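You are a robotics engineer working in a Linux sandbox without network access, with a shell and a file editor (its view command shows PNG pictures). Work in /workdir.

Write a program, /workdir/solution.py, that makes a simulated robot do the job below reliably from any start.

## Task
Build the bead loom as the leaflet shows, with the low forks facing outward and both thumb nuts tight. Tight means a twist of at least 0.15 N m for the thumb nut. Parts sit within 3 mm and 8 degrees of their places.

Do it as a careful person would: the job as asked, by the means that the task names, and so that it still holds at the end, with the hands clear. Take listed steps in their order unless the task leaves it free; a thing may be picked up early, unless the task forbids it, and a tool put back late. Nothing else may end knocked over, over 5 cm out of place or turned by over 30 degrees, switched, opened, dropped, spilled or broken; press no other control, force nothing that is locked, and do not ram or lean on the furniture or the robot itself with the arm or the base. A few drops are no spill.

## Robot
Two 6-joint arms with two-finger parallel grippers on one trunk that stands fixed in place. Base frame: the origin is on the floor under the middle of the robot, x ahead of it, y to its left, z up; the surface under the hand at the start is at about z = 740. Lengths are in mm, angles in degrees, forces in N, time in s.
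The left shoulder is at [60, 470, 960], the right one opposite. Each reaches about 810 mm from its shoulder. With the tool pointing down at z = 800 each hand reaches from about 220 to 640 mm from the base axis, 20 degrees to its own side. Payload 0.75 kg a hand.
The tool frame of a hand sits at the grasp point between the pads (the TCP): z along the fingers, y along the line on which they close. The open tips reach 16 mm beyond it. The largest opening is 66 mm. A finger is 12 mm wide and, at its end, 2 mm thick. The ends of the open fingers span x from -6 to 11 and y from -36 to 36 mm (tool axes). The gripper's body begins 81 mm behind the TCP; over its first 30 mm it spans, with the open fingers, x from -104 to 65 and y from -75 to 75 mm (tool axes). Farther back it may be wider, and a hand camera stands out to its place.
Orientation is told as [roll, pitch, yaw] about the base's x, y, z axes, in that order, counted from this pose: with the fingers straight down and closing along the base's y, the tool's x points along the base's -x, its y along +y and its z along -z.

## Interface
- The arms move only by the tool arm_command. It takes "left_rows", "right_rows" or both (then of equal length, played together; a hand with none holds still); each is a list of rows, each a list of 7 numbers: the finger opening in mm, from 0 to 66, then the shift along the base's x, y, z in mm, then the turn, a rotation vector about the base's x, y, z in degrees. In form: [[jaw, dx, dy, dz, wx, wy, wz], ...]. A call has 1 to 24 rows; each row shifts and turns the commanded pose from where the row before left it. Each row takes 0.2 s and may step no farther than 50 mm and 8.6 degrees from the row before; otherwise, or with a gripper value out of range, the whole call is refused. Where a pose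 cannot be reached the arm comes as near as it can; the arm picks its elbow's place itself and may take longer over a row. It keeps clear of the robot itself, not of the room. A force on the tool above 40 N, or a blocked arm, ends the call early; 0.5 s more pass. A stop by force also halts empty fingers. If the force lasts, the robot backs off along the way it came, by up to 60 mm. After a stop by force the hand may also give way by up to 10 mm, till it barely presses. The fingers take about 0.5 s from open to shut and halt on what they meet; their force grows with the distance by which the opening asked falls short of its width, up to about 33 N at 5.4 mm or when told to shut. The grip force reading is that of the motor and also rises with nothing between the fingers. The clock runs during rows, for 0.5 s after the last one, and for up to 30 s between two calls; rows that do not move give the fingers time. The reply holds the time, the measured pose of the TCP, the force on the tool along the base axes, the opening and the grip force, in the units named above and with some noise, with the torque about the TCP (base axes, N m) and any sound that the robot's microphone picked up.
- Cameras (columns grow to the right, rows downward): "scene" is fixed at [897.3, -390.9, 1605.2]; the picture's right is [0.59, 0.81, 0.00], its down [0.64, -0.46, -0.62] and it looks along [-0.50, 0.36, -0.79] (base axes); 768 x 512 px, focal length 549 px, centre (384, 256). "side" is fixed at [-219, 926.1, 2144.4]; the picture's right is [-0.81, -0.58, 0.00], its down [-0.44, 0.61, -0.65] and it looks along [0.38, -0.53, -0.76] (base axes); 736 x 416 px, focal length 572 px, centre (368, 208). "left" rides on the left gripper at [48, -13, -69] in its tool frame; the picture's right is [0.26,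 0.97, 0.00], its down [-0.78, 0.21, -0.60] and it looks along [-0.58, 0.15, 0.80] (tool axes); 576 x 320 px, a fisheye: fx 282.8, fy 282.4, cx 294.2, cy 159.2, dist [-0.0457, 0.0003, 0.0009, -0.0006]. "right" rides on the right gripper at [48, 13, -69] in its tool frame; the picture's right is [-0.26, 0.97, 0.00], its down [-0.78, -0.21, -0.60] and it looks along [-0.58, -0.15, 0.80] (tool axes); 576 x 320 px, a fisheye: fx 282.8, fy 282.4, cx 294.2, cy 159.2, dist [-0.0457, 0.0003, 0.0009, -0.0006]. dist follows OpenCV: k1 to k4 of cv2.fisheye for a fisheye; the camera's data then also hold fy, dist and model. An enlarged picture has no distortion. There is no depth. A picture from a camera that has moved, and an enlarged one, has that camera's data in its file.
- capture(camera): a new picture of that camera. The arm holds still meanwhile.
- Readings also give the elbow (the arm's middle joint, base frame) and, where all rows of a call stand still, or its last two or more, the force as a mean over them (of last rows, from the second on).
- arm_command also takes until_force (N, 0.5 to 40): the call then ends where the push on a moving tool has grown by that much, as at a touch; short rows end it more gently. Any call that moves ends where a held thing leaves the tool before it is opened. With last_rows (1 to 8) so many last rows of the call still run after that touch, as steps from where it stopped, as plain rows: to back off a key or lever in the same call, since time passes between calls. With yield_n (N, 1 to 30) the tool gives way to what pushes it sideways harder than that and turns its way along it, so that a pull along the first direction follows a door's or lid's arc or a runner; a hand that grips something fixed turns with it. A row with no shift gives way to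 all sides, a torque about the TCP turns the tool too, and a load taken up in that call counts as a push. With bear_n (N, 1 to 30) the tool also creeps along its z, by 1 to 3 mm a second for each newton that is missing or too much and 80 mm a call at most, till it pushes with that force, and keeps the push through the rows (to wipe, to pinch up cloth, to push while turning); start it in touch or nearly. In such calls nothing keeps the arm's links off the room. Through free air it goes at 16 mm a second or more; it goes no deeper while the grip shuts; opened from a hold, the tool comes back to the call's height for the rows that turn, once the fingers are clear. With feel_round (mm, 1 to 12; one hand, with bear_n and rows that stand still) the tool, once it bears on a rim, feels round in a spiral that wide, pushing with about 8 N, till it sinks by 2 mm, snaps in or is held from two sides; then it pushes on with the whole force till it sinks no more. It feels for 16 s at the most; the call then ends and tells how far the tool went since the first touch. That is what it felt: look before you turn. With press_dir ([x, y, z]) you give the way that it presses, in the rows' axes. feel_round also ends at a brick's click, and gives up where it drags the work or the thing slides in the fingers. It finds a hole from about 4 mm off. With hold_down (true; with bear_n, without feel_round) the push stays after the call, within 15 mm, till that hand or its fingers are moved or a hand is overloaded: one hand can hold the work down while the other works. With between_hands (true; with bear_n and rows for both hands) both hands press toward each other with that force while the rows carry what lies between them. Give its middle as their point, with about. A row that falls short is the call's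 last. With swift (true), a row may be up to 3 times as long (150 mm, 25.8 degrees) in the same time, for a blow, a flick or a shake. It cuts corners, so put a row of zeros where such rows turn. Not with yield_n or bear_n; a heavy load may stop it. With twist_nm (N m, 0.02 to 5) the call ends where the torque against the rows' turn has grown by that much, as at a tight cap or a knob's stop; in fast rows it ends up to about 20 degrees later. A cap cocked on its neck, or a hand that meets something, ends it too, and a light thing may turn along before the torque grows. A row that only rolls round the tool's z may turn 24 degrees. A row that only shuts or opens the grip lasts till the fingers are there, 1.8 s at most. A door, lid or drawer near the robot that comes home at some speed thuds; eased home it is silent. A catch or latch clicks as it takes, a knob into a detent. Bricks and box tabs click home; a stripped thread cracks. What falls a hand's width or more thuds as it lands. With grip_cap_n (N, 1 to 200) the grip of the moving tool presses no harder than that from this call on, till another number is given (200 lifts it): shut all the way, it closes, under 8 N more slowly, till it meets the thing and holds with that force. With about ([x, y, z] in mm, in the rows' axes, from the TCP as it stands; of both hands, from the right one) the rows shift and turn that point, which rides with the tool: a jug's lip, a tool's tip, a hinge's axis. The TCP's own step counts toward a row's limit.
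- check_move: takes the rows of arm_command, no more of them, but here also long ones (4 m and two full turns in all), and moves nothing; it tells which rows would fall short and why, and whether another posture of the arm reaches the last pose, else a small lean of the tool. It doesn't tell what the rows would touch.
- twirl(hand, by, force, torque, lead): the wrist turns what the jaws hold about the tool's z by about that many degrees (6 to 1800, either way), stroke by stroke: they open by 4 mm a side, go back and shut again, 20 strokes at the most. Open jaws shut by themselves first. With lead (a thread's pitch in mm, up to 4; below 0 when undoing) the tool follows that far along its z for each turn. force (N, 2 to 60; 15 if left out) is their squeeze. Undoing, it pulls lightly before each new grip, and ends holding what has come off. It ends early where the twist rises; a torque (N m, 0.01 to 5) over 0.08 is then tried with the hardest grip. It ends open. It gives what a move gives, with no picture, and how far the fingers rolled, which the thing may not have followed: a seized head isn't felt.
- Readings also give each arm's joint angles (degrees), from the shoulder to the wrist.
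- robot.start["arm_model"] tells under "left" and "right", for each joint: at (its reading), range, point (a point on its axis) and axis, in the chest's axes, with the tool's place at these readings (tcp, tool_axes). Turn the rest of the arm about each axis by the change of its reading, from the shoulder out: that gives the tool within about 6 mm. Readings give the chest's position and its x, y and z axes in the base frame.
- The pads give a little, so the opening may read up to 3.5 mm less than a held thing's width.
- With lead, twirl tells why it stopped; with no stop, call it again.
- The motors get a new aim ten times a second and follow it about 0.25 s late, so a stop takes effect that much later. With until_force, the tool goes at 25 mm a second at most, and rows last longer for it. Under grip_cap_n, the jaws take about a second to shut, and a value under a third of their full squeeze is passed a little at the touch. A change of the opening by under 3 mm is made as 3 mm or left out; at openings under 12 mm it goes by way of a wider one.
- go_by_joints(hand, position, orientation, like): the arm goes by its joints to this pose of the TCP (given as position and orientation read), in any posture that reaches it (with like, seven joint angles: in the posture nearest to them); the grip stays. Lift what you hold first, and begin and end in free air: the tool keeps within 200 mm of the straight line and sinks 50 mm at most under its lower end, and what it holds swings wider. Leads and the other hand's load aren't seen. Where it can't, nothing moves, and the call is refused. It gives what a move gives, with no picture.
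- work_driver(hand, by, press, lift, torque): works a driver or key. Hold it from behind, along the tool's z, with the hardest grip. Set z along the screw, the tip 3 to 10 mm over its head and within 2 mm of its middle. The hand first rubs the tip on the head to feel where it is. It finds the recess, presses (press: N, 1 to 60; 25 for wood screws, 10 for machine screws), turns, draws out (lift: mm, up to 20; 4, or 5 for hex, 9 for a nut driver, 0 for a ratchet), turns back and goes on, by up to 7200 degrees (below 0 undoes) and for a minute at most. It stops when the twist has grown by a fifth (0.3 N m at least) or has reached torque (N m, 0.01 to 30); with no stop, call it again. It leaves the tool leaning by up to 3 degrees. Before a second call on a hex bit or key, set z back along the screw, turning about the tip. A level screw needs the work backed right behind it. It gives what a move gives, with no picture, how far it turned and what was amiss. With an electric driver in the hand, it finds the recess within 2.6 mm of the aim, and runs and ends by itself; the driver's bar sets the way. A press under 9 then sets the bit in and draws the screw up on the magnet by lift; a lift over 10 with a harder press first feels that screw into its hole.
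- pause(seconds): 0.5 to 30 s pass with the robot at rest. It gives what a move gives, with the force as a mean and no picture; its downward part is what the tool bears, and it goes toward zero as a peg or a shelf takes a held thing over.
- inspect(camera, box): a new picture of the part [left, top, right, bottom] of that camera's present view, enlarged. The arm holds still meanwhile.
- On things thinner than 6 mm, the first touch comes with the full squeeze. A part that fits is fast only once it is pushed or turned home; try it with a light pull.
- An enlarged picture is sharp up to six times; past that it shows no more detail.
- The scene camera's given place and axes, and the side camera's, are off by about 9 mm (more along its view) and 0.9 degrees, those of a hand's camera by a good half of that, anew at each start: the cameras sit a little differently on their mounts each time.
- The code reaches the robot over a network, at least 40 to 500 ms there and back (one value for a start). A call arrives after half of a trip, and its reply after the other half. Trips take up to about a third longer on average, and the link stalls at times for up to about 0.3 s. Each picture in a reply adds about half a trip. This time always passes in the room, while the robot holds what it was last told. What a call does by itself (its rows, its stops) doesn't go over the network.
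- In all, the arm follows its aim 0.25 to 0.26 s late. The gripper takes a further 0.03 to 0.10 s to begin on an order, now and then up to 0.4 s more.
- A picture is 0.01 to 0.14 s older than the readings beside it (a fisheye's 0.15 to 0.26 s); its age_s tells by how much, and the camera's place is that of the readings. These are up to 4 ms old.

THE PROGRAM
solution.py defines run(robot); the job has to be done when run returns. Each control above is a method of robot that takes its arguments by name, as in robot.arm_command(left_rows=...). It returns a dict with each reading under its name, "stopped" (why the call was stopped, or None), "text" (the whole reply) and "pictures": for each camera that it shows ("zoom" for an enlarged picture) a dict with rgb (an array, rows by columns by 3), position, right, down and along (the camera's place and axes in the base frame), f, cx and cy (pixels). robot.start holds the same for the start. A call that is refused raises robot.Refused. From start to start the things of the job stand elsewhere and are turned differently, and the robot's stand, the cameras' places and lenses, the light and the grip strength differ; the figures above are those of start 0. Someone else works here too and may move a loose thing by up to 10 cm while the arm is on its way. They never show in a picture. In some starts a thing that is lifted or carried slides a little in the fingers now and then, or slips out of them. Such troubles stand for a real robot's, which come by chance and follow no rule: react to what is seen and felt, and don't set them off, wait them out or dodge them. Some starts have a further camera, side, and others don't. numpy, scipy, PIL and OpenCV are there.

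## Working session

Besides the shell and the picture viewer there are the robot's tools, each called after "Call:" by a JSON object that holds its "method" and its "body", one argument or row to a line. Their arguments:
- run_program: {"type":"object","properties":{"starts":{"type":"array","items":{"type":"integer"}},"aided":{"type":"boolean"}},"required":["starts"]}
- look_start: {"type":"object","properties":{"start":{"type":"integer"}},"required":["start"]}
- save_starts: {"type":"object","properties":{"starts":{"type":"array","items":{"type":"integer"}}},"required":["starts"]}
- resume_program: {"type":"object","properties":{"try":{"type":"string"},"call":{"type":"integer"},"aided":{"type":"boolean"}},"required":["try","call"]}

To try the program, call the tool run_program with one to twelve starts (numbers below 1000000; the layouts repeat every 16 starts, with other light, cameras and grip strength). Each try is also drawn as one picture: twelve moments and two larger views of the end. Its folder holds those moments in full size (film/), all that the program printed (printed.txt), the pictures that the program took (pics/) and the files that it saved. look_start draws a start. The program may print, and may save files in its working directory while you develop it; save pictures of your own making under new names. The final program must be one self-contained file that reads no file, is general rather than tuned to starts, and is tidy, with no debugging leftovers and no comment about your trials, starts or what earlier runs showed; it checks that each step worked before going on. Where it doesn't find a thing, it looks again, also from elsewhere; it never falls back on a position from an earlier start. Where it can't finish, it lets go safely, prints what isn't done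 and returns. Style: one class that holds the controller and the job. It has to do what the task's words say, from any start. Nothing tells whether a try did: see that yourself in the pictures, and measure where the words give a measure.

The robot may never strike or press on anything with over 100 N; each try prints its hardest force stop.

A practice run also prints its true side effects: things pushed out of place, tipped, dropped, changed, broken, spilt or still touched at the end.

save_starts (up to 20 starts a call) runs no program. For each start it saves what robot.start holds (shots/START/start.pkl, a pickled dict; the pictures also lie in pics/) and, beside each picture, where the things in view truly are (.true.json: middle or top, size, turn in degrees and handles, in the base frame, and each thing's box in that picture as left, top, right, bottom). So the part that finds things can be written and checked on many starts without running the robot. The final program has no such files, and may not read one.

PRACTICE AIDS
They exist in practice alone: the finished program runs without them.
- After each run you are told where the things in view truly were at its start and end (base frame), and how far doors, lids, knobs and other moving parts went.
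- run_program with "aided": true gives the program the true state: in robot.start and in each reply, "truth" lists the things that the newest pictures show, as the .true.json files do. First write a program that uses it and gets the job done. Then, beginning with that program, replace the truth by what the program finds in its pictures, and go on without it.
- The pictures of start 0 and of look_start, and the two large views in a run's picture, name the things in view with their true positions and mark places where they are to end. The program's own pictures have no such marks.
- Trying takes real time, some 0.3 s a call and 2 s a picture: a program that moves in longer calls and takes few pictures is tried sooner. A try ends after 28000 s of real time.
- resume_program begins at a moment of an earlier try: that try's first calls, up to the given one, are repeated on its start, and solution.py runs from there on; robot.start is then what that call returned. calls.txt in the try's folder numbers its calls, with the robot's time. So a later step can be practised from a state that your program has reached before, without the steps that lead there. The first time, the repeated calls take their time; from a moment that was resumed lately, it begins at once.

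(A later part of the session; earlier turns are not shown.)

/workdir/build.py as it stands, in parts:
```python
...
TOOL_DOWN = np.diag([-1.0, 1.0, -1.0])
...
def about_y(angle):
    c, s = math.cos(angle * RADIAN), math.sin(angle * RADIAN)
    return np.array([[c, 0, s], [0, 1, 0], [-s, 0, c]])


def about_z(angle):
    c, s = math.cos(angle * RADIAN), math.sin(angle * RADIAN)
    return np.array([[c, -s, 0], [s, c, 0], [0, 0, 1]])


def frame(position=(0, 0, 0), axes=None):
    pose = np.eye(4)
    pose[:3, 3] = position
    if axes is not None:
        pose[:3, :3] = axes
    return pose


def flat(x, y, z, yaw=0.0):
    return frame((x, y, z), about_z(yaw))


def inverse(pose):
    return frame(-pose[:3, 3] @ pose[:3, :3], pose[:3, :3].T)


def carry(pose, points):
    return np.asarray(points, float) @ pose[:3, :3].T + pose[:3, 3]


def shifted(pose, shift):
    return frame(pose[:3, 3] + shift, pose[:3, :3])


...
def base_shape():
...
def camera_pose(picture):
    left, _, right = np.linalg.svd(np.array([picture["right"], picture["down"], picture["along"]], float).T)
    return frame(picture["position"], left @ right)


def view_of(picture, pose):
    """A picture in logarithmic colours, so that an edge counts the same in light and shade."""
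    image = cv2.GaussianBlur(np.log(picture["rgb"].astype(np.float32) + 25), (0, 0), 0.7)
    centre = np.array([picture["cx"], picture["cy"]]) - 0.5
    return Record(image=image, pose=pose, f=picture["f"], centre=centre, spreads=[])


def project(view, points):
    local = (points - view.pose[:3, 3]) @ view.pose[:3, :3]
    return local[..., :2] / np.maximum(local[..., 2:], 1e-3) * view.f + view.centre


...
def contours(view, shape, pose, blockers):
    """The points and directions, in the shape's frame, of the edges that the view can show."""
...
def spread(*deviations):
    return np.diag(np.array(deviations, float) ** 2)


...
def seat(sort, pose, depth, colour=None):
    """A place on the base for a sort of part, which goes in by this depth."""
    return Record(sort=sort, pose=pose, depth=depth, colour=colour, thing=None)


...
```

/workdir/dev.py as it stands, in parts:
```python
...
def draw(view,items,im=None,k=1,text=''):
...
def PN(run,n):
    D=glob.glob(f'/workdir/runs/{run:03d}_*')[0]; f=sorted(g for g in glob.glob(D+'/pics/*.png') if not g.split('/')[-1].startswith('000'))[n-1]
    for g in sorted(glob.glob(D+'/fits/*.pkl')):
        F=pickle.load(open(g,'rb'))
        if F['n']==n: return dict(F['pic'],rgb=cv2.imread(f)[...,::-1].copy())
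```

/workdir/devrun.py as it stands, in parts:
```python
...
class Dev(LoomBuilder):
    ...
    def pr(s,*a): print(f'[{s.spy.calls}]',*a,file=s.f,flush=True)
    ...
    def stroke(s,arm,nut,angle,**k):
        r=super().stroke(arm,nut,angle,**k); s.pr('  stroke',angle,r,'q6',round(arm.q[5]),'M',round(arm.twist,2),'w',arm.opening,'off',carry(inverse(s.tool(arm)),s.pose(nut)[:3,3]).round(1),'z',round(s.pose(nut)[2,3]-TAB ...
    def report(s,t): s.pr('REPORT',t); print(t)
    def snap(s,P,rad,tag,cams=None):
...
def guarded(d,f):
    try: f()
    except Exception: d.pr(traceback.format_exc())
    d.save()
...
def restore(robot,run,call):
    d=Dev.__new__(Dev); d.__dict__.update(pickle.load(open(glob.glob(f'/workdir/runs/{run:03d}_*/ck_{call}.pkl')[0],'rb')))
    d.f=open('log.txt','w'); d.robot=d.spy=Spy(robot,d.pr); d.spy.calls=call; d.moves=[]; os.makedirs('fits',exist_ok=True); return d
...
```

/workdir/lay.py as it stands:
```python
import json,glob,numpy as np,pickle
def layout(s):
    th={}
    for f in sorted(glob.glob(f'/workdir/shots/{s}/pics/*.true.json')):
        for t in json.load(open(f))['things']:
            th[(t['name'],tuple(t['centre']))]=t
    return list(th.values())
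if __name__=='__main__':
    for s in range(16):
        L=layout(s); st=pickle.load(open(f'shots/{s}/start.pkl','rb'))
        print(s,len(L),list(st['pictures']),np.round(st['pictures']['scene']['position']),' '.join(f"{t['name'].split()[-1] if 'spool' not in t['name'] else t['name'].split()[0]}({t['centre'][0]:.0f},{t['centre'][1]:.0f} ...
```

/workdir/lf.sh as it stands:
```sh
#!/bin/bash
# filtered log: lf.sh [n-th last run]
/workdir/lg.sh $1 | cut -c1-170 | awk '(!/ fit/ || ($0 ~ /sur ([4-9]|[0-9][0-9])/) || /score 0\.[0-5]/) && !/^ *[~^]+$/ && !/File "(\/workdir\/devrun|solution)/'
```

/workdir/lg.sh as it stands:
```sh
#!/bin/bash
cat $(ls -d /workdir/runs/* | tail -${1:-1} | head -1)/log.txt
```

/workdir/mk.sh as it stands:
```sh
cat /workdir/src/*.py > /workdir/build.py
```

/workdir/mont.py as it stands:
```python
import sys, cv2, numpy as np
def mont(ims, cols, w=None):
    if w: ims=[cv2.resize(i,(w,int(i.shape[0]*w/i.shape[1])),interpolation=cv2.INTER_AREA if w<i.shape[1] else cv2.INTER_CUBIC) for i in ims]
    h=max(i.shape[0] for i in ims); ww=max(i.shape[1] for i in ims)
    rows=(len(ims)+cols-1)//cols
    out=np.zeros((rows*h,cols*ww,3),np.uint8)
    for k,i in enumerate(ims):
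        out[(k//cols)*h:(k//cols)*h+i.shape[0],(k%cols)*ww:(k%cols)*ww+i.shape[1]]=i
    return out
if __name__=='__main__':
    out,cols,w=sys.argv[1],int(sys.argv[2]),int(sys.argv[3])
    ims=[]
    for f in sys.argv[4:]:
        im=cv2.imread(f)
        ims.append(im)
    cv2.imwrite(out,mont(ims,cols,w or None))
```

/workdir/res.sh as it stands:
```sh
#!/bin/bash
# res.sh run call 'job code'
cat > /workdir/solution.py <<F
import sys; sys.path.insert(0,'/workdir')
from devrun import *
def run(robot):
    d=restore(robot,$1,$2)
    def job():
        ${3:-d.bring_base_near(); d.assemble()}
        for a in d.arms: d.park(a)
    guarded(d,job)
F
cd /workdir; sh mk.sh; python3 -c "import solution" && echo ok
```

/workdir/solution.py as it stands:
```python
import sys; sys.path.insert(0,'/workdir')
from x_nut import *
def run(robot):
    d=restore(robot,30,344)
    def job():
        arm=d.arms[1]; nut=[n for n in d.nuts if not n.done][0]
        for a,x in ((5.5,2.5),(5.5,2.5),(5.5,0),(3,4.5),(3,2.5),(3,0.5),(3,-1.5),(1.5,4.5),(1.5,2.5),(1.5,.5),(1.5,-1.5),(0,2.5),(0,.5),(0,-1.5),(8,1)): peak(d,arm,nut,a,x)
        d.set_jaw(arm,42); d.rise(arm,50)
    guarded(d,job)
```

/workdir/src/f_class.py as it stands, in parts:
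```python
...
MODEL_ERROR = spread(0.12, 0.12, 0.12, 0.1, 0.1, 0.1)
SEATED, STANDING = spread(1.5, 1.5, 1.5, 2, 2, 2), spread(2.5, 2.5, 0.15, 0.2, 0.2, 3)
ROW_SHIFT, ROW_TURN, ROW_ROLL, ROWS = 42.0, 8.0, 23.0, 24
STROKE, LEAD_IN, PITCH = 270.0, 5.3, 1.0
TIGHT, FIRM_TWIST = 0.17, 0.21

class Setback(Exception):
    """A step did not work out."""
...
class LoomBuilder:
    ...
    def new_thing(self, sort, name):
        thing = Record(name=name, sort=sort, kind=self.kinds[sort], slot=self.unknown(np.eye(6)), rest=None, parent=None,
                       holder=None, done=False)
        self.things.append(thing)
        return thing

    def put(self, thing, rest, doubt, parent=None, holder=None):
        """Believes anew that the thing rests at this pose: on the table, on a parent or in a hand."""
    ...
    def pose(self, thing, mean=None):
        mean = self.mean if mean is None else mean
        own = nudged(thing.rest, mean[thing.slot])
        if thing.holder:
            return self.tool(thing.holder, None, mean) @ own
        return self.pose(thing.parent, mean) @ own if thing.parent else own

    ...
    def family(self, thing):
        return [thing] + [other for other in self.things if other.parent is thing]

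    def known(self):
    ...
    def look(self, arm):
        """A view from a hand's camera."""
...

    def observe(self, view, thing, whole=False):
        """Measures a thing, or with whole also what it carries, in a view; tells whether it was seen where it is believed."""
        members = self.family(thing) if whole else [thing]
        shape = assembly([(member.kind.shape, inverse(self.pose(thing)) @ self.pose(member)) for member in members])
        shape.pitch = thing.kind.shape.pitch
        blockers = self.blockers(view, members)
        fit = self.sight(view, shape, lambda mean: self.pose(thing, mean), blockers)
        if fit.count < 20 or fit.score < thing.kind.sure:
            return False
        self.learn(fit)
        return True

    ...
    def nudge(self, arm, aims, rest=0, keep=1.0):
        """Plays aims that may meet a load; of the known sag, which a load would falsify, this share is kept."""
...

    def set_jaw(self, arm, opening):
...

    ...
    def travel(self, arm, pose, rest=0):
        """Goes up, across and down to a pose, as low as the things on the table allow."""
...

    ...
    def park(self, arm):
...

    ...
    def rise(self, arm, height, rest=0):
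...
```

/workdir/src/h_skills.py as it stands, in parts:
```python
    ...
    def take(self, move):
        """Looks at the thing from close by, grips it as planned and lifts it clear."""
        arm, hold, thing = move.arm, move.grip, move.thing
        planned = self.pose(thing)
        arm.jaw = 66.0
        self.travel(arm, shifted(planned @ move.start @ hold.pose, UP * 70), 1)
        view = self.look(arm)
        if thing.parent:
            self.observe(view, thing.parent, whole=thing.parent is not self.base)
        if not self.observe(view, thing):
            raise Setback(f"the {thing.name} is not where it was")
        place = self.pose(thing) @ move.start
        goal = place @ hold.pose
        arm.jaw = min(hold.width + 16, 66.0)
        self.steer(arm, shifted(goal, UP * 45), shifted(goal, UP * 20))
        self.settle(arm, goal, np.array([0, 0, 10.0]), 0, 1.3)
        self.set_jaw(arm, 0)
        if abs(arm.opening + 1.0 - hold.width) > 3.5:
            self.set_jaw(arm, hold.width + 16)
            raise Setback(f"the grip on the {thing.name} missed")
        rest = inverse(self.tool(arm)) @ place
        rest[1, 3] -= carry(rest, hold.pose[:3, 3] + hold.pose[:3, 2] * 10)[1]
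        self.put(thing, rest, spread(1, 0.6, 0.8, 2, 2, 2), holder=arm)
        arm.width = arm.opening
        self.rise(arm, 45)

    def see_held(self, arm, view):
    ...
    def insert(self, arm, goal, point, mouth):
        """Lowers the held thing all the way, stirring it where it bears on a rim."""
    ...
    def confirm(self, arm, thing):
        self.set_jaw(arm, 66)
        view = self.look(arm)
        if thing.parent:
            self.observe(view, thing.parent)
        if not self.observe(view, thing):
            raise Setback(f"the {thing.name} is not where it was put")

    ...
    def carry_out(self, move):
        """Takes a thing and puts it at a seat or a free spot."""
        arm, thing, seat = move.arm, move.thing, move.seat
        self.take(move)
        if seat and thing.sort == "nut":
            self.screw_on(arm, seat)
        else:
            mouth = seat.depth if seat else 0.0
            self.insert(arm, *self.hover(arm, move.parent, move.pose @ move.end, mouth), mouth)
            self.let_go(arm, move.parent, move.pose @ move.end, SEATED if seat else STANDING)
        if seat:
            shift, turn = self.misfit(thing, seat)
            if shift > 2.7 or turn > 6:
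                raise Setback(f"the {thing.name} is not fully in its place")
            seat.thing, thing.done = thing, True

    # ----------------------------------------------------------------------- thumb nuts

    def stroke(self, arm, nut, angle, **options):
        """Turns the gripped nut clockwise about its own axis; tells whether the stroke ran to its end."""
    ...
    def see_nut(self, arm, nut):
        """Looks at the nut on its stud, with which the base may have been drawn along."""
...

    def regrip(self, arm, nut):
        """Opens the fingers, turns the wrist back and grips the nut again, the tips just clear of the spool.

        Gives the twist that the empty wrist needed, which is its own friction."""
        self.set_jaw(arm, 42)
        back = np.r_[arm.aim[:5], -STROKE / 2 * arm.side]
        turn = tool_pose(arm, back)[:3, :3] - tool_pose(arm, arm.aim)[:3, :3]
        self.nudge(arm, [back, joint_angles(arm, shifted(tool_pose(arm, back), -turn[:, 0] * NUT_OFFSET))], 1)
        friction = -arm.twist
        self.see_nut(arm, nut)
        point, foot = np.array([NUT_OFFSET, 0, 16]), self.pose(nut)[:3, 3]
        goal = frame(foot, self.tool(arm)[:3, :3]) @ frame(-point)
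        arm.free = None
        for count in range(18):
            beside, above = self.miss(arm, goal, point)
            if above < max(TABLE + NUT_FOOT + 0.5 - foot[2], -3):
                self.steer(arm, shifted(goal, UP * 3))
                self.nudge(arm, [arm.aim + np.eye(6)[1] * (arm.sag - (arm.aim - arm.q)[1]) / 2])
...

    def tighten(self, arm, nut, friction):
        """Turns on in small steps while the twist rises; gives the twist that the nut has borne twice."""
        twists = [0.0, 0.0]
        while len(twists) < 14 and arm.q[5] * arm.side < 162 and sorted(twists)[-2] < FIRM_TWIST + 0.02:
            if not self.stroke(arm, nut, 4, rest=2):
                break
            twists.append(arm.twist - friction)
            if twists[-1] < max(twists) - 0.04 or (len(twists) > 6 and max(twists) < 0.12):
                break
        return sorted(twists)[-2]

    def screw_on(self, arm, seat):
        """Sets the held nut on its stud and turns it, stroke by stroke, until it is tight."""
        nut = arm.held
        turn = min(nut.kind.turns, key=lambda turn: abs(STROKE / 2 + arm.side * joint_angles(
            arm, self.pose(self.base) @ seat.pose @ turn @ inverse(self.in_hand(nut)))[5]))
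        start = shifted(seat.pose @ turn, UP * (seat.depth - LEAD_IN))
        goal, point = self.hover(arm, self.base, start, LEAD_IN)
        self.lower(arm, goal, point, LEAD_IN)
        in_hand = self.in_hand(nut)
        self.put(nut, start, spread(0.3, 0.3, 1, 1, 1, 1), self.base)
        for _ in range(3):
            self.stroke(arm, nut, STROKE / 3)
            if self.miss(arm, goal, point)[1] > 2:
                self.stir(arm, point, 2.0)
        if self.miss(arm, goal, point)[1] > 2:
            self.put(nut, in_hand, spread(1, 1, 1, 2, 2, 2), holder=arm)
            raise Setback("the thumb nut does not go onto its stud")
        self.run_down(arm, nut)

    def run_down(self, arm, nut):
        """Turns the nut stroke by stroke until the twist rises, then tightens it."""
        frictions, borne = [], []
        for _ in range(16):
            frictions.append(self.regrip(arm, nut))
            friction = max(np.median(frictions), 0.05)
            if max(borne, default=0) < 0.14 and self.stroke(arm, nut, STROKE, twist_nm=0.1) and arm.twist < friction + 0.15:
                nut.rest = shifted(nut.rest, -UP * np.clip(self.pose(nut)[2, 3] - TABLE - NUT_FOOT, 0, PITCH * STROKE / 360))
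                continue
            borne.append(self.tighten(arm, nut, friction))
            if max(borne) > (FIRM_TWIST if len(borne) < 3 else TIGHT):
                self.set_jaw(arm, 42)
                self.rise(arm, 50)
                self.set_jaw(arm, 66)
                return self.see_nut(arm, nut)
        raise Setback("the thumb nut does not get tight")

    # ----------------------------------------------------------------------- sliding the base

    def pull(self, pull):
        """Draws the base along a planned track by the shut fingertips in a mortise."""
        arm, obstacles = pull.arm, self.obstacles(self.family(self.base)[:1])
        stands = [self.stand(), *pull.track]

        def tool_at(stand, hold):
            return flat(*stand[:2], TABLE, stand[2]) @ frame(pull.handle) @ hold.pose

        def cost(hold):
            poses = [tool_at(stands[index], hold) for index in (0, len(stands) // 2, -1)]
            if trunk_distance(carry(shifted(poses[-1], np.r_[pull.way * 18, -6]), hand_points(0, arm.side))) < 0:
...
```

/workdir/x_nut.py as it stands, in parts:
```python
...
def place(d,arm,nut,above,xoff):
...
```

```bash
cd /workdir && python3 - <<'E'
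p='src/h_skills.py'; s=open(p).read()
old=s[s.index("    def tighten(self"):s.index("    def screw_on(")]
new='''    def tighten(self, arm, nut):
        """Turns the nut on until the fingers slip, from three angles to its flutes.

        Gives the twists that this took, each paired with the twist of the empty wrist."""
        twists, roll = [], np.eye(6)[5] * arm.side
        for count in range(3):
            if count:
                self.set_jaw(arm, 0)
            self.stroke(arm, nut, 14)
            loaded = arm.twist
            self.set_jaw(arm, 32)
            self.nudge(arm, [arm.aim - 12 * roll, arm.aim - 4 * roll])
            twists.append((loaded, arm.twist))
        return twists

'''
s=s.replace(old,new)
old=s[s.index("    def run_down("):s.index("    # ----------------------------------------------------------------------- sliding the base")]
new='''    def run_down(self, arm, nut):
        """Turns the nut stroke by stroke until the twist rises, then tightens it."""
        twists, seated = [], False
        for _ in range(22):
            self.regrip(arm, nut)
            if not seated:
                seated = not self.stroke(arm, nut, STROKE, twist_nm=0.1) or arm.twist > 0.3
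                nut.rest = shifted(nut.rest, -UP * np.clip(self.pose(nut)[2, 3] - TABLE - NUT_FOOT, 0, PITCH * STROKE / 360))
                continue
            twists += self.tighten(arm, nut)
            loaded, empty = np.array(twists).T
            nut.twist = np.sort(loaded)[-3:].mean() - empty.mean()
            if nut.twist < TIGHT / 2:
                twists, seated = [], False
            elif len(twists) >= (9 if nut.twist > FIRM_TWIST else 18):
                self.set_jaw(arm, 42)
                self.rise(arm, 50)
                self.set_jaw(arm, 66)
                return self.see_nut(arm, nut)
        raise Setback("the thumb nut does not get tight")

'''
s=s.replace(old,new)
s=s.replace('''the tips just clear of the spool.

        Gives the twist that the empty wrist needed, which is its own friction."""''','''the tips just clear of the spool."""''').replace("        friction = -arm.twist\n","").replace("        arm.width = arm.opening\n        return friction\n","        arm.width = arm.opening\n")
open(p,'w').write(s)
p='src/f_class.py'; s=open(p).read()
s=s.replace("TIGHT, FIRM_TWIST = 0.17, 0.21","TIGHT, FIRM_TWIST = 0.15, 0.2").replace("holder=None, done=False)","holder=None, done=False, twist=0.0)")
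open(p,'w').write(s)
p='devrun.py'; s=open(p).read()
s=s.replace("    def report(s,t)","    def tighten(s,arm,nut):\n        r=super().tighten(arm,nut); s.pr('  tighten',np.array(r).T.round(2).tolist()); return r\n    def report(s,t)")
s=s.replace("'w',arm.opening,'off'","'w',arm.opening,'g',s.spy.last[arm.name+'_grip_force'],'off'")
open(p,'w').write(s)
E
./res.sh 29 242 "d.assemble()"
```

```text
ok
```

Call:
{"method": "resume_program", "body": {
  "try": "029_start9",
  "call": 242,
  "aided": true
}}

```text
start 9: the program ran to its end; ended at 1075 s after 419 calls; force stops 0; side effects: w loom roller is still touched; picture: runs/035_start9/film.png
truly, at the start (base frame, mm): loom base middle [401.0, -8.0, 773.0], turned -92.0 degrees; loom upright middle [493.0, 377.0, 790.0], turned -91.0 degrees; loom upright middle [421.0, 378.0, 790.0], turned -91.0 degrees; loom upright middle [491.0, 281.0, 790.0], turned -91.0 degrees; loom upright middle [419.0, 282.0, 790.0], turned -91.0 degrees; warp roller middle [489.0, -250.0, 761.0], turned -108.0 degrees; spring bar middle [473.0, -298.0, 759.0], turned -108.0 degrees; warp roller middle [458.0, -345.0, 761.0], turned -108.0 degrees; spring bar middle [442.0, -393.0, 759.0], turned -108.0 degrees; teal thread spool middle [301.0, 212.0, 758.0], turned 159.0 degrees; red thread spool middle [556.0, -170.0, 758.0], turned -88.0 degrees; bead cup middle [274.0, -282.0, 754.0], turned -170.0 degrees; thumb nut middle [293.0, 323.0, 746.0], turned 46.0 degrees; thumb nut middle [266.0, -465.0, 746.0], turned -118.0 degrees; parts block middle [456.0, 333.0, 749.0], turned -91.0 degrees; bar cradle middle [465.0, -322.0, 751.0], turned -108.0 degrees
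truly, at the end (base frame, mm): loom base middle [349.0, -23.0, 773.0], turned -85.0 degrees; loom upright middle [417.0, 109.0, 792.0], turned 96.0 degrees; loom upright middle [318.0, 100.0, 792.0], turned 97.0 degrees; loom upright middle [341.0, -151.0, 792.0], turned -85.0 degrees; loom upright middle [440.0, -142.0, 792.0], turned -84.0 degrees; warp roller middle [489.0, -250.0, 761.0], turned -108.0 degrees; spring bar middle [473.0, -298.0, 759.0], turned -108.0 degrees; warp roller middle [372.0, 112.0, 846.0], turned -85.0 degrees; spring bar middle [442.0, -393.0, 759.0], turned -108.0 degrees; teal thread spool middle [281.0, 38.0, 778.0], turned 131.0 degrees; red thread spool middle [288.0, -26.0, 778.0], turned -55.0 degrees; bead cup middle [295.0, -95.0, 767.0], turned -147.0 degrees; thumb nut middle [281.0, 39.0, 802.0], turned 124.0 degrees; thumb nut middle [287.0, -27.0, 802.0], turned 61.0 degrees; parts block middle [456.0, 333.0, 749.0], turned -90.0 degrees; leaflet middle [713.0, 18.0, 873.0], turned -84.0 degrees
```

```bash
cd /workdir; ./lf.sh | grep -v "stroke " | head -120
```

```text
[242] MOVE thumb nut [ 266. -465.  740.] right lean 0 w 24 cost 1.1 to seat [ -2. -62.  56.]
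[254]   settle 0 [0.88 0.61] rot [ 1.  -0.2 -3.1] 6 calls
[269]   settle 7.3 [0.41 4.99] rot [ 0.1 -0.3 -0.5] 5 calls
[274]   lower [0.5  0.13] F [-1.5 -6.2  8.3] 5 calls
[345]   !! arm_command stopped in row 4 (right hand): the torque grew by the amount asked; the commanded pose is now the measured one ['stopped in row 4 (right hand): the
[361]   tighten [[0.21, 0.19, 0.36], [0.08, 0.06, 0.04]]
[378]   tighten [[0.28, 0.23, 0.36], [0.08, 0.07, 0.07]]
[394]   tighten [[0.23, 0.18, 0.34], [0.11, 0.04, 0.08]]
[399]   misfit thumb nut [0.7 1.1]
[399] MOVE bead cup [ 274. -282.  740.] right lean 0 w 42 cost 0.2 to seat [ 66. -60.  11.]
[409]   settle 0 [ 0.9  -0.12] rot [ 0.7 -0.  -2.1] 6 calls
[423]   settle 9.0 [0.59 9.08] rot [-0.   0.8 -1.5] 5 calls
[428]   lower [0.93 0.69] F [-2.5 -5.1 10.5] 5 calls
[434]   misfit bead cup [1.5 1.4]
[434] MOVE upright [419. 286. 758.] left lean 0 w 12 cost 3.4 to base [-30.  15.  31.]
[444]   settle 0 [ 0.52 -0.03] rot [0.4 0.3 0.2] 4 calls
[459]   settle 2.0 [0.3  1.36] rot [-0.4  0.9  0.9] 6 calls
[461]   lower [0.74 1.28] F [-1.6  2.6  6.5] 2 calls
[467] MOVE upright [362.   6. 771.] right lean -9 w 12 cost 0.3 to seat [122.  80.  18.]
[477]   settle 0 [ 0.51 -0.17] rot [ 0.4  0.2 -0.2] 5 calls
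[491]   settle 15.0 [ 0.2  13.74] rot [-0.4 -0.7  0.5] 5 calls
[494]   lower [ 0.38 13.05] F [-1.4 -2.9 11.3] 3 calls
[494]   STIR 1.5
[495]   STIR 2.5
[496]   STIR 3.5
[501]   lower [0.62 0.65] F [-3.8 -2.9  8.6] 4 calls
[507]   misfit upright [0.6 0.4]
[507] MOVE upright [491. 285. 758.] left lean 0 w 12 cost 3.4 to base [-30.  15.  31.]
[516]   settle 0 [ 0.61 -0.55] rot [ 0.2  0.4 -0.5] 4 calls
[528]   settle 2.0 [1.96 1.27] rot [0.  1.2 0.8] 3 calls
[530]   lower [0.99 1.15] F [-0.2 -0.3  6.6] 2 calls
[536] MOVE upright [363.   5. 771.] right lean -9 w 12 cost 0.3 to seat [122. -20.  18.]
[547]   settle 0 [ 0.91 -0.77] rot [ 0.7  0.5 -0.4] 6 calls
[560]   settle 15.0 [ 0.7  15.29] rot [ 0.  -0.4  0.3] 4 calls
[567]   lower [0.54 1.1 ] F [-4.  -3.  15.2] 7 calls
[573]   misfit upright [1.4 1.9]
[573] MOVE upright [493. 381. 758.] left lean 0 w 12 cost 0.1 to seat [-122.   80.   18.]
[582]   settle 0 [0.57 0.56] rot [-0.1  0.1  1. ] 4 calls
[594]   settle 15.0 [ 0.47 15.37] rot [-0.3  0.7  0.8] 3 calls
[602]   lower [0.46 1.5 ] F [ 0.7 -1.2 12.2] 8 calls
[608]   misfit upright [0.8 1.1]
[608] MOVE upright [420. 382. 758.] left lean 0 w 12 cost 0.1 to seat [-122.  -20.   18.]
[617]   settle 0 [ 0.35 -0.27] rot [ 0.2 -0.1  0.2] 5 calls
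[631]   settle 15.0 [ 0.61 14.19] rot [-0.3  0.6  1.6] 5 calls
[634]   lower [ 1.51 12.53] F [-1.3  2.  11.1] 3 calls
[634]   STIR 1.5
[640]   lower [2.16 0.83] F [-3.9  3.4 13. ] 5 calls
[646]   misfit upright [1.6 1.4]
[646] MOVE warp roller [ 458. -345.  761.] right lean 0 w 22 cost 1.3 to seat [-139.   30.   49.]
[655]   settle 0 [1.15 0.22] rot [ 0.4 -0.3 -0.4] 4 calls
[661] Traceback (most recent call last):
    try: f()
    d.assemble()
  File "/workdir/build.py", line 1620, in assemble
    self.carry_out(self.next_move(self.candidates(seat), seat))
    checkpoint(s); s.pr('MOVE',m.thing.name,s.pose(m.thing)[:3,3].round(),m.arm.name,'lean',m.grip.lean,'w',m.grip.width,'cost',round(m.cost,1),'to','seat' if m.seat else
                                                                                                                                                                          
  File "/workdir/build.py", line 1407, in carry_out
    self.insert(arm, *self.hover(arm, move.parent, move.pose @ move.end, mouth), mouth)
  File "/workdir/build.py", line 1357, in hover
    raise Setback(f"the {parent.name} is not where it was")
dev.Setback: the base is not where it was

[661] left zeros [-2.62 -0.09 -0.15  7.91 -1.03  0.62] mount [-5.26  5.04 -1.58 -0.36 -0.18  0.24] eye [ 2.67 -4.5   4.51  0.37 -0.08  0.11]
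[661] right zeros [ 0.05 -0.27  0.12 -0.68 -0.88  2.22] mount [-3.05  1.41 -1.19 -0.12  0.12  0.01] eye [-7.34  1.47  5.32  0.14  0.58  0.16]
[661] base [349.2 -23.5 740.1] [ -0.1  -0.  -84.7]
[661] parts block [456.1 334.2 740. ] [  0.    0.  -90.3]
[661] bar cradle [ 465.5 -322.1  740. ] [  -0.     0.  -108.3]
[661] teal spool [280.8  37.9 760.7] [ -0.5  -1.8 -69.7]
[661] red spool [287.7 -26.6 760.7] [ 0.2 -1.3 65.3]
[661] thumb nut [281.2  37.8 795.6] [ 1.6 -1.3 65.3]
[661] thumb nut [287.8 -27.4 796.4] [  -1.     1.1 -159.7]
[661] bead cup [295.3 -95.3 752.5] [ 0.4 -1.4 65.3]
[661] upright [ 341.4 -147.   759.4] [  1.2  -0.3 -86.5]
[661] upright [ 440.4 -137.8  758.9] [  0.4  -0.2 -84.6]
[661] upright [418.1 105.5 758.7] [-0.1 -0.4 96.3]
[661] upright [318.3  94.8 759. ] [-0.1 -0.4 96.7]
[661] warp roller [ 489.  -250.9  761. ] [  -0.     0.  -108.3]
[661] warp roller [372.4 112.2 844.2] [ 25.7  28.7 -82.2]
[661] spring bar [ 473.4 -298.4  759. ] [  -0.     0.  -108.3]
[661] spring bar [ 442.  -393.4  759. ] [  -0.     0.  -108.3]
```

```bash
cd /workdir && ./lg.sh | grep -B8 Traceback | cut -c1-150; f=$(ls runs/035_start9/fits/*.jpg | tail -4); python3 mont.py v/a.jpg 2 576 $f
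```

```text
[646]   fit136 pic43 base score 0.77 n 145 sur 1.3 [ 0.  -0.1 -0.  -0.1 -0.1  0.1]
[646]   fit137 pic43 upright score 0.72 n 136 sur 1.3 [ 0.2 -1.3  1.   0.2 -0.3  1.4]
[646]   misfit upright [1.6 1.4]
[646] MOVE warp roller [ 458. -345.  761.] right lean 0 w 22 cost 1.3 to seat [-139.   30.   49.]
[650]   fit138 pic44 bar cradle score 0.64 n 636 sur 3.5 [-0.5 -0.6 -2.2  0.   0.4 -0.3]
[650]   fit139 pic44 warp roller score 0.65 n 143 sur 1.6 [-0.2  0.2 -0.8  0.1  0.2  0. ]
[655]   settle 0 [1.15 0.22] rot [ 0.4 -0.3 -0.4] 4 calls
[661]   fit140 pic45 base score 0.80 n 18 sur 1.1 [ 1.   0.  -0.1  0.  -0.1  0. ]
[661] Traceback (most recent call last):
```

View /workdir/v/a.jpg

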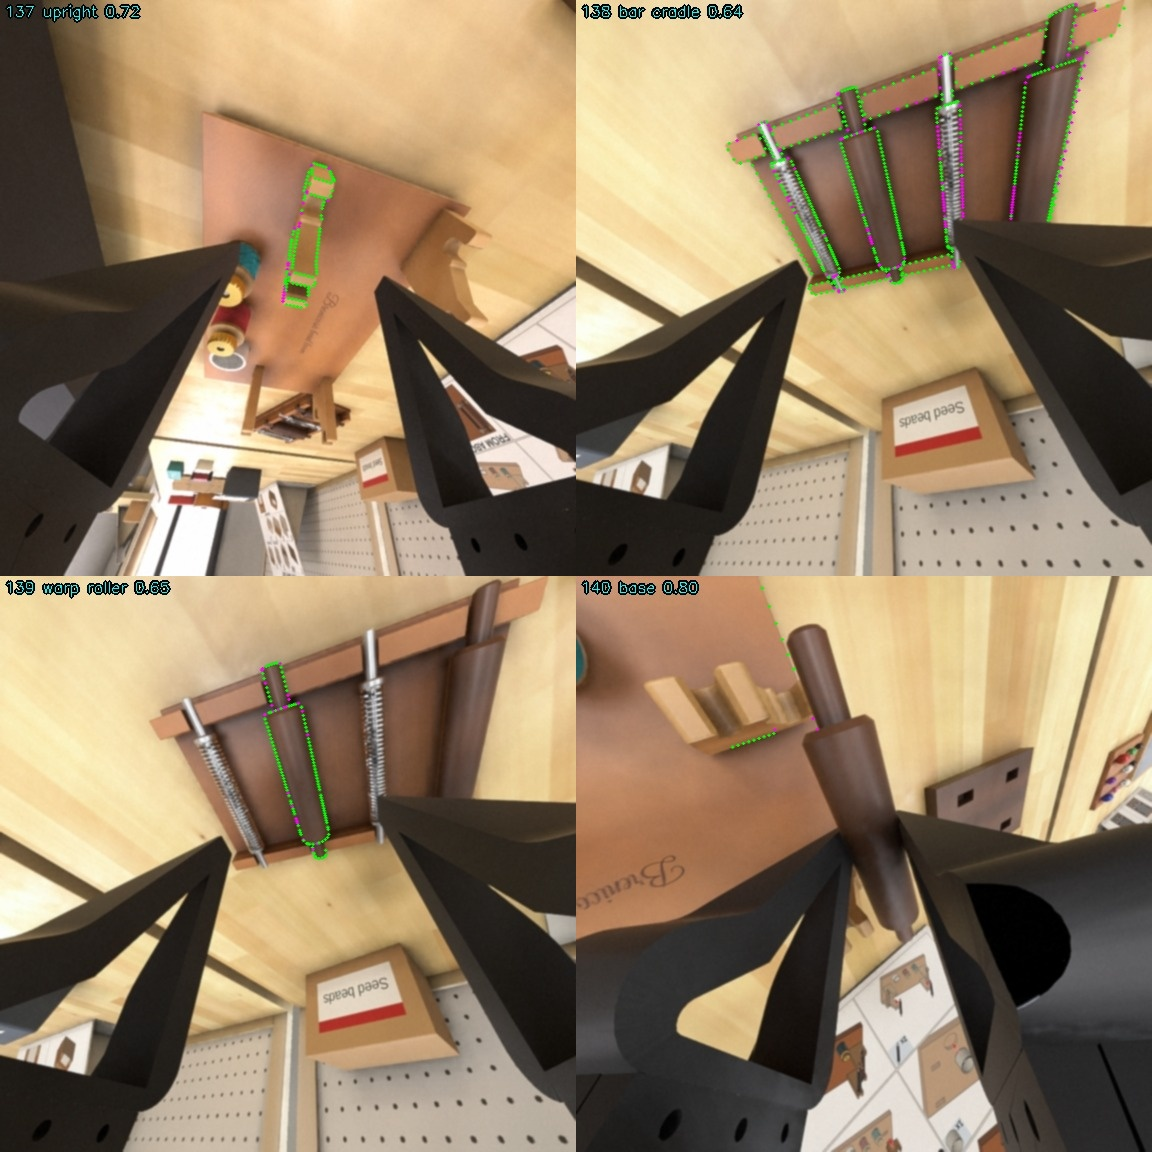

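```bash
cd /workdir && python3 - <<'E'
from lay import *
for t in layout(9): print(t['name'],t['centre'],t['size'],t['yaw'])
E
cat runs/0{24,29,35}*/log.txt | grep -E "fit.*(spool|cup|nut|block|cradle) score" | grep -v held | awk '{print}' | grep -E "sur ([2-9])" | cut -c1-120 | head -30; ls runs/028_start9/fits | head -30
```

```text
loom base [401.0, -8.0, 773.0] [320.0, 190.0, 67.0] -92.0
loom upright [493.0, 377.0, 790.0] [56.0, 12.0, 92.0] -91.0
loom upright [421.0, 378.0, 790.0] [56.0, 12.0, 92.0] -91.0
loom upright [491.0, 281.0, 790.0] [56.0, 12.0, 92.0] -91.0
loom upright [419.0, 282.0, 790.0] [56.0, 12.0, 92.0] -91.0
warp roller [489.0, -250.0, 761.0] [22.0, 122.0, 22.0] -108.0
spring bar [473.0, -298.0, 759.0] [13.0, 122.0, 13.0] -108.0
warp roller [458.0, -345.0, 761.0] [22.0, 122.0, 22.0] -108.0
spring bar [442.0, -393.0, 759.0] [13.0, 122.0, 13.0] -108.0
teal thread spool [301.0, 212.0, 758.0] [34.0, 34.0, 36.0] 159.0
red thread spool [556.0, -170.0, 758.0] [34.0, 34.0, 36.0] -88.0
bead cup [274.0, -282.0, 754.0] [43.0, 43.0, 28.0] -170.0
thumb nut [293.0, 323.0, 746.0] [24.0, 24.0, 13.0] 46.0
thumb nut [266.0, -465.0, 746.0] [24.0, 24.0, 13.0] -118.0
parts block [456.0, 333.0, 749.0] [190.0, 120.0, 18.0] -91.0
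bar cradle [465.0, -322.0, 751.0] [200.0, 124.0, 22.0] -108.0
[135]   fit31 pic21 teal spool score 0.74 n 111 sur 2.2 [ 0.9 -1.3  0.6 -0.1 -0.2  0. ]
[139]   fit33 pic22 teal spool score 0.74 n 105 sur 2.1 [ 0.1 -0.   0.3  0.3 -0.3  0. ]
[360]   fit81 pic47 thumb nut score 0.78 n 87 sur 2.1 [ 0.8  0.  -1.4  0.1  0.6  0.1]
[177]   fit37 pic16 thumb nut score 0.82 n 83 sur 2.1 [-0.  -0.8 -1.6  0.7  0.   0.1]
[511]   fit106 pic28 parts block score 0.77 n 291 sur 2.1 [ 0.7 -0.  -0.8  0.2 -0.   0.2]
[577]   fit122 pic36 parts block score 0.78 n 306 sur 2.9 [ 0.5  1.9 -0.5  0.  -0.1  0.2]
[611]   fit130 pic40 parts block score 0.84 n 203 sur 2.3 [-0.2  0.6 -0.4  0.   0.1  0.4]
[650]   fit138 pic44 bar cradle score 0.64 n 636 sur 3.5 [-0.5 -0.6 -2.2  0.   0.4 -0.3]
001.jpg
001.pkl
002.jpg
002.pkl
003.jpg
003.pkl
004.jpg
004.pkl
005.jpg
005.pkl
006.jpg
006.pkl
007.jpg
007.pkl
008.jpg
008.pkl
009.jpg
009.pkl
010.jpg
010.pkl
011.jpg
011.pkl
012.jpg
012.pkl
013.jpg
013.pkl
014.jpg
014.pkl
```

```bash
cd /workdir && python3 mont.py v/a.jpg 3 420 runs/028_start9/fits/00{4,6,7,9}.jpg runs/028_start9/fits/01{1,2}.jpg
```

```text
(no output)
```

View /workdir/v/a.jpg

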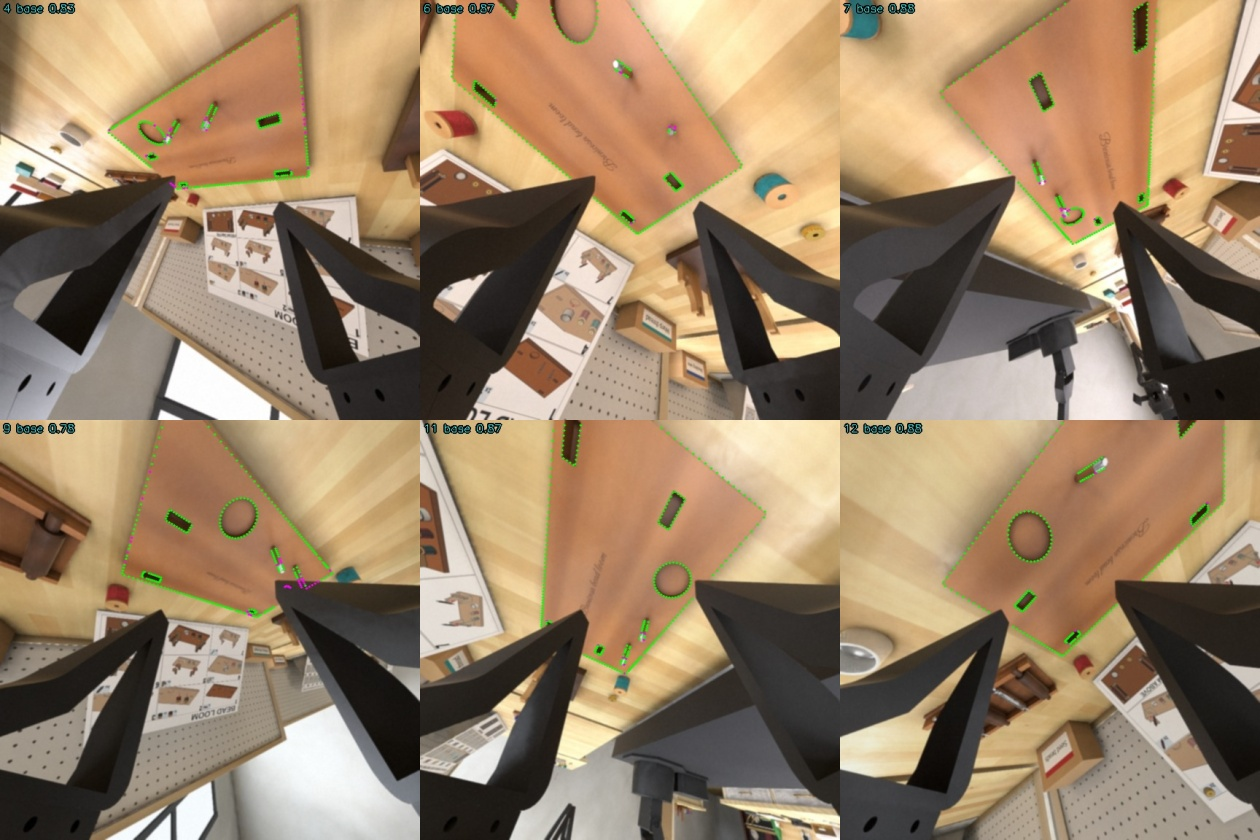

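```bash
cd /workdir && cat > t_thick.py <<'E'
from dev import *
ims=[]
for run in (28,29,35):
  D=glob.glob(f'runs/{run:03d}_*')[0]
  for g in sorted(glob.glob(D+'/fits/*.pkl')):
    F=pickle.load(open(g,'rb'))
    if F['label']!='base' or F['score']<.7: continue
    e=carry(inverse(F['fit']),F['pose'][:3,3])
    out=max(abs(e[0])-160,abs(e[1])-95)
    if out>25: print(run,g[-7:],F['n'],e.round(),round(F['score'],2))
E
python3 t_thick.py
```

```text
28 004.pkl 3 [-176. -135.  202.] 0.83
```

```bash
cd /workdir && cat > t_thick.py <<'E'
from dev import *
ims=[]; B=flat(349.2,-23.5,740,-84.7); sh=base_shape(); seen=set()
for run,B in ((29,flat(358.6,-37.1,740,-82.1)),(35,B)):
  D=glob.glob(f'runs/{run:03d}_*')[0]
  for g in sorted(glob.glob(D+'/fits/*.pkl')):
    F=pickle.load(open(g,'rb'))
    if (run,F['n']) in seen or F['label']=='base': continue
    seen.add((run,F['n']))
    e=carry(inverse(B),F['pose'][:3,3]); out=max(abs(e[0])-160,abs(e[1])-95)
    if out<30: continue
    v=view_of(PN(run,F['n']),F['pose']); p,t=contours(v,sh,B,F['bl'][:8])
    if len(p)<40: continue
    print(run,F['n'],e.round(),len(p)); ims.append(draw(v,[(sh,B,F['bl'][:8])],text=f"{run} {F['n']}"))
cv2.imwrite('v/a.jpg',mont(ims[:6],3,500))
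E
python3 t_thick.py
```

```text
29 9 [-286.  -62.  164.] 116
35 16 [ 263. -140.  157.] 241
35 20 [-353.   90.  184.] 148
35 28 [-349.  163.  185.] 95
```

View /workdir/v/a.jpg

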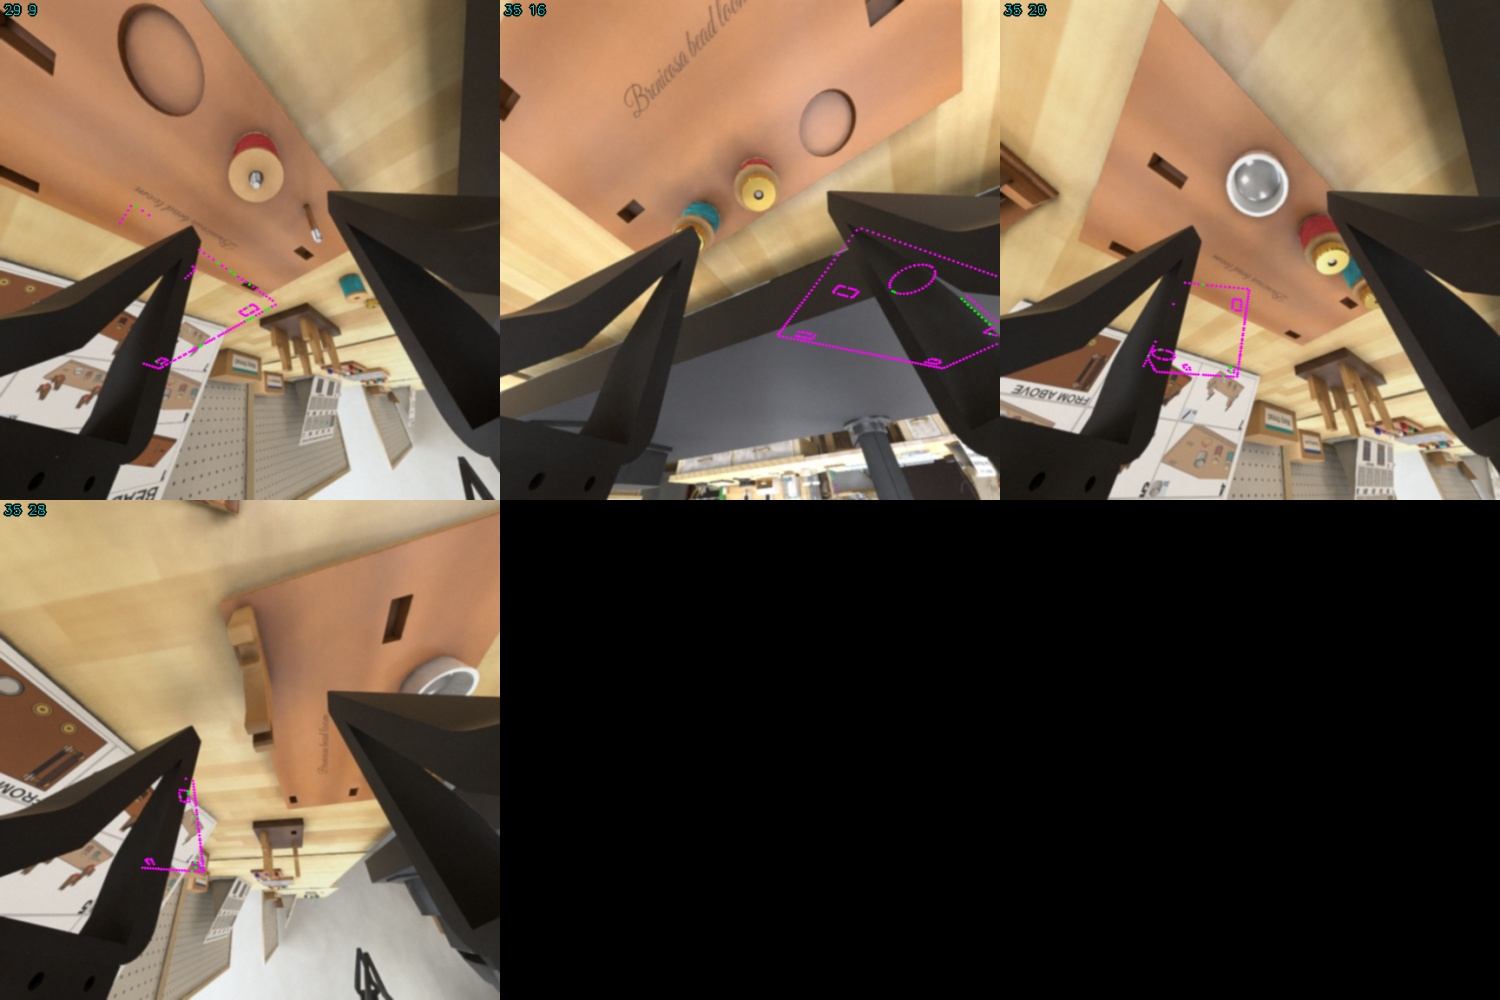

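```bash
cd /workdir && python3 - <<'E'
p='src/h_skills.py'; s=open(p).read()
s=s.replace('''        """Turns the nut on until the fingers slip, from three angles to its flutes.
''','''        """Turns the nut on until the fingers slip, again and again from the angle at which they bite on its flutes.
''')
s=s.replace('''        for count in range(3):
            if count:
                self.set_jaw(arm, 0)
            self.stroke(arm, nut, 14)
            loaded = arm.twist
            self.set_jaw(arm, 32)
            self.nudge(arm, [arm.aim - 12 * roll, arm.aim - 4 * roll])
''','''        for count in range(6):
            if count:
                self.set_jaw(arm, 0)
            self.stroke(arm, nut, 14)
            loaded = arm.twist
            back = 13 if loaded > 0.29 else 5
            self.set_jaw(arm, 32)
            self.nudge(arm, [arm.aim - (back + 6) * roll, arm.aim - back * roll])
''').replace("(9 if nut.twist > FIRM_TWIST else 18)","(12 if nut.twist > FIRM_TWIST else 24)")
s=s.replace("self.observe(view, thing.parent, whole=thing.parent is not self.base)","self.observe(view, thing.parent)")
s=s.replace('''            seat.thing, thing.done = thing, True
''','''            seat.thing, thing.done = thing, True
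            if thing.sort == "upright":
                self.put(thing, seat.pose, SOCKETED, self.base)
''')
open(p,'w').write(s)
p='src/f_class.py'; s=open(p).read()
s=s.replace('''        return [thing] + [other for other in self.things if other.parent is thing]
''','''        """The thing and the parts that its sockets or notches hold in place."""
        return [thing] + [other for other in self.things if other.parent is thing
                          and (thing is not self.base or other.done and other.sort == "upright")]
''')
s=s.replace('''thing, whole=False):
        """Measures a thing, or with whole also what it carries, in a view; tells whether it was seen where it is believed."""
        members = self.family(thing) if whole else [thing]''','''thing):
        """Measures a thing in a view; tells whether it was seen where it is believed."""
        members = self.family(thing)''')
s=s.replace("SEATED, STANDING =","SOCKETED = spread(0.3, 0.3, 0.2, 1, 0.5, 1)\nSEATED, STANDING =")
open(p,'w').write(s)
E
sed -i 's/self.obstacles(self.family(self.base)\[:1\])/self.obstacles([self.base])/' src/h_skills.py
cat > solution.py <<'E'
import sys; sys.path.insert(0,'/workdir')
from devrun import *
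def run(robot):
    d=restore(robot,35,646)
    def job():
        for a in d.arms: d.park(a)
        B=d.pose(d.base); out=[]
        for cam in d.cameras:
            p=cam.picture; v=Record(pose=camera_pose(p),f=p['f'],centre=np.array([p['cx'],p['cy']]))
            u=project(v,carry(B,[[160,95,0],[-160,95,0],[160,-95,60],[-160,-95,60]]))
            out.append(d.spy.inspect(camera=cam.name,box=[int(x) for x in (*(u.min(0)-10),*(u.max(0)+10))])['pictures']['zoom'])
        a=d.arms[1]; P=carry(B,(160,30,20)); R=about_z(60)@about_y(-20)@TOOL_DOWN
        for x,dist in ((0,90),):
            d.travel(a,frame(P+(-40,-70,90),about_z(100)@TOOL_DOWN),1); v=d.look(a); d.observe(v,d.base); out.append(dict(v.pic,pose=v.place(d.mean)))
        pickle.dump((out,d.pose(d.base)),open('thick.pkl','wb'))
    guarded(d,job)
E
sh mk.sh; python3 -c "import solution"
```

```text
(no output)
```

Call:
{"method": "resume_program", "body": {
  "try": "035_start9",
  "call": 646,
  "aided": true
}}

```text
start 9: the program ran to its end; ended at 1061 s after 6 calls; force stops 0; side effects: none; picture: runs/036_start9/film.png
truly, at the start (base frame, mm): loom base middle [401.0, -8.0, 773.0], turned -92.0 degrees; loom upright middle [493.0, 377.0, 790.0], turned -91.0 degrees; loom upright middle [421.0, 378.0, 790.0], turned -91.0 degrees; loom upright middle [491.0, 281.0, 790.0], turned -91.0 degrees; loom upright middle [419.0, 282.0, 790.0], turned -91.0 degrees; warp roller middle [489.0, -250.0, 761.0], turned -108.0 degrees; spring bar middle [473.0, -298.0, 759.0], turned -108.0 degrees; warp roller middle [458.0, -345.0, 761.0], turned -108.0 degrees; spring bar middle [442.0, -393.0, 759.0], turned -108.0 degrees; teal thread spool middle [301.0, 212.0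, 758.0], turned 159.0 degrees; red thread spool middle [556.0, -170.0, 758.0], turned -88.0 degrees; bead cup middle [274.0, -282.0, 754.0], turned -170.0 degrees; thumb nut middle [293.0, 323.0, 746.0], turned 46.0 degrees; thumb nut middle [266.0, -465.0, 746.0], turned -118.0 degrees; parts block middle [456.0, 333.0, 749.0], turned -91.0 degrees; bar cradle middle [465.0, -322.0, 751.0], turned -108.0 degrees
truly, at the end (base frame, mm): loom base middle [349.0, -23.0, 773.0], turned -85.0 degrees; loom upright middle [417.0, 109.0, 792.0], turned 96.0 degrees; loom upright middle [318.0, 100.0, 792.0], turned 95.0 degrees; loom upright middle [341.0, -151.0, 792.0], turned -85.0 degrees; loom upright middle [441.0, -150.0, 800.0], turned -85.0 degrees; warp roller middle [489.0, -250.0, 761.0], turned -108.0 degrees; spring bar middle [473.0, -298.0, 759.0], turned -108.0 degrees; warp roller middle [458.0, -345.0, 761.0], turned -108.0 degrees; spring bar middle [442.0, -393.0, 759.0], turned -108.0 degrees; teal thread spool middle [281.0, 38.0, 778.0], turned 131.0 degrees; red thread spool middle [288.0, -26.0, 778.0], turned -55.0 degrees; bead cup middle [296.0, -95.0, 767.0], turned -149.0 degrees; thumb nut middle [281.0, 39.0, 802.0], turned 124.0 degrees; thumb nut middle [287.0, -27.0, 802.0], turned 61.0 degrees; bar cradle middle [465.0, -322.0, 751.0], turned -108.0 degrees; parts block middle [457.0, 333.0, 749.0], turned -90.0 degrees
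```

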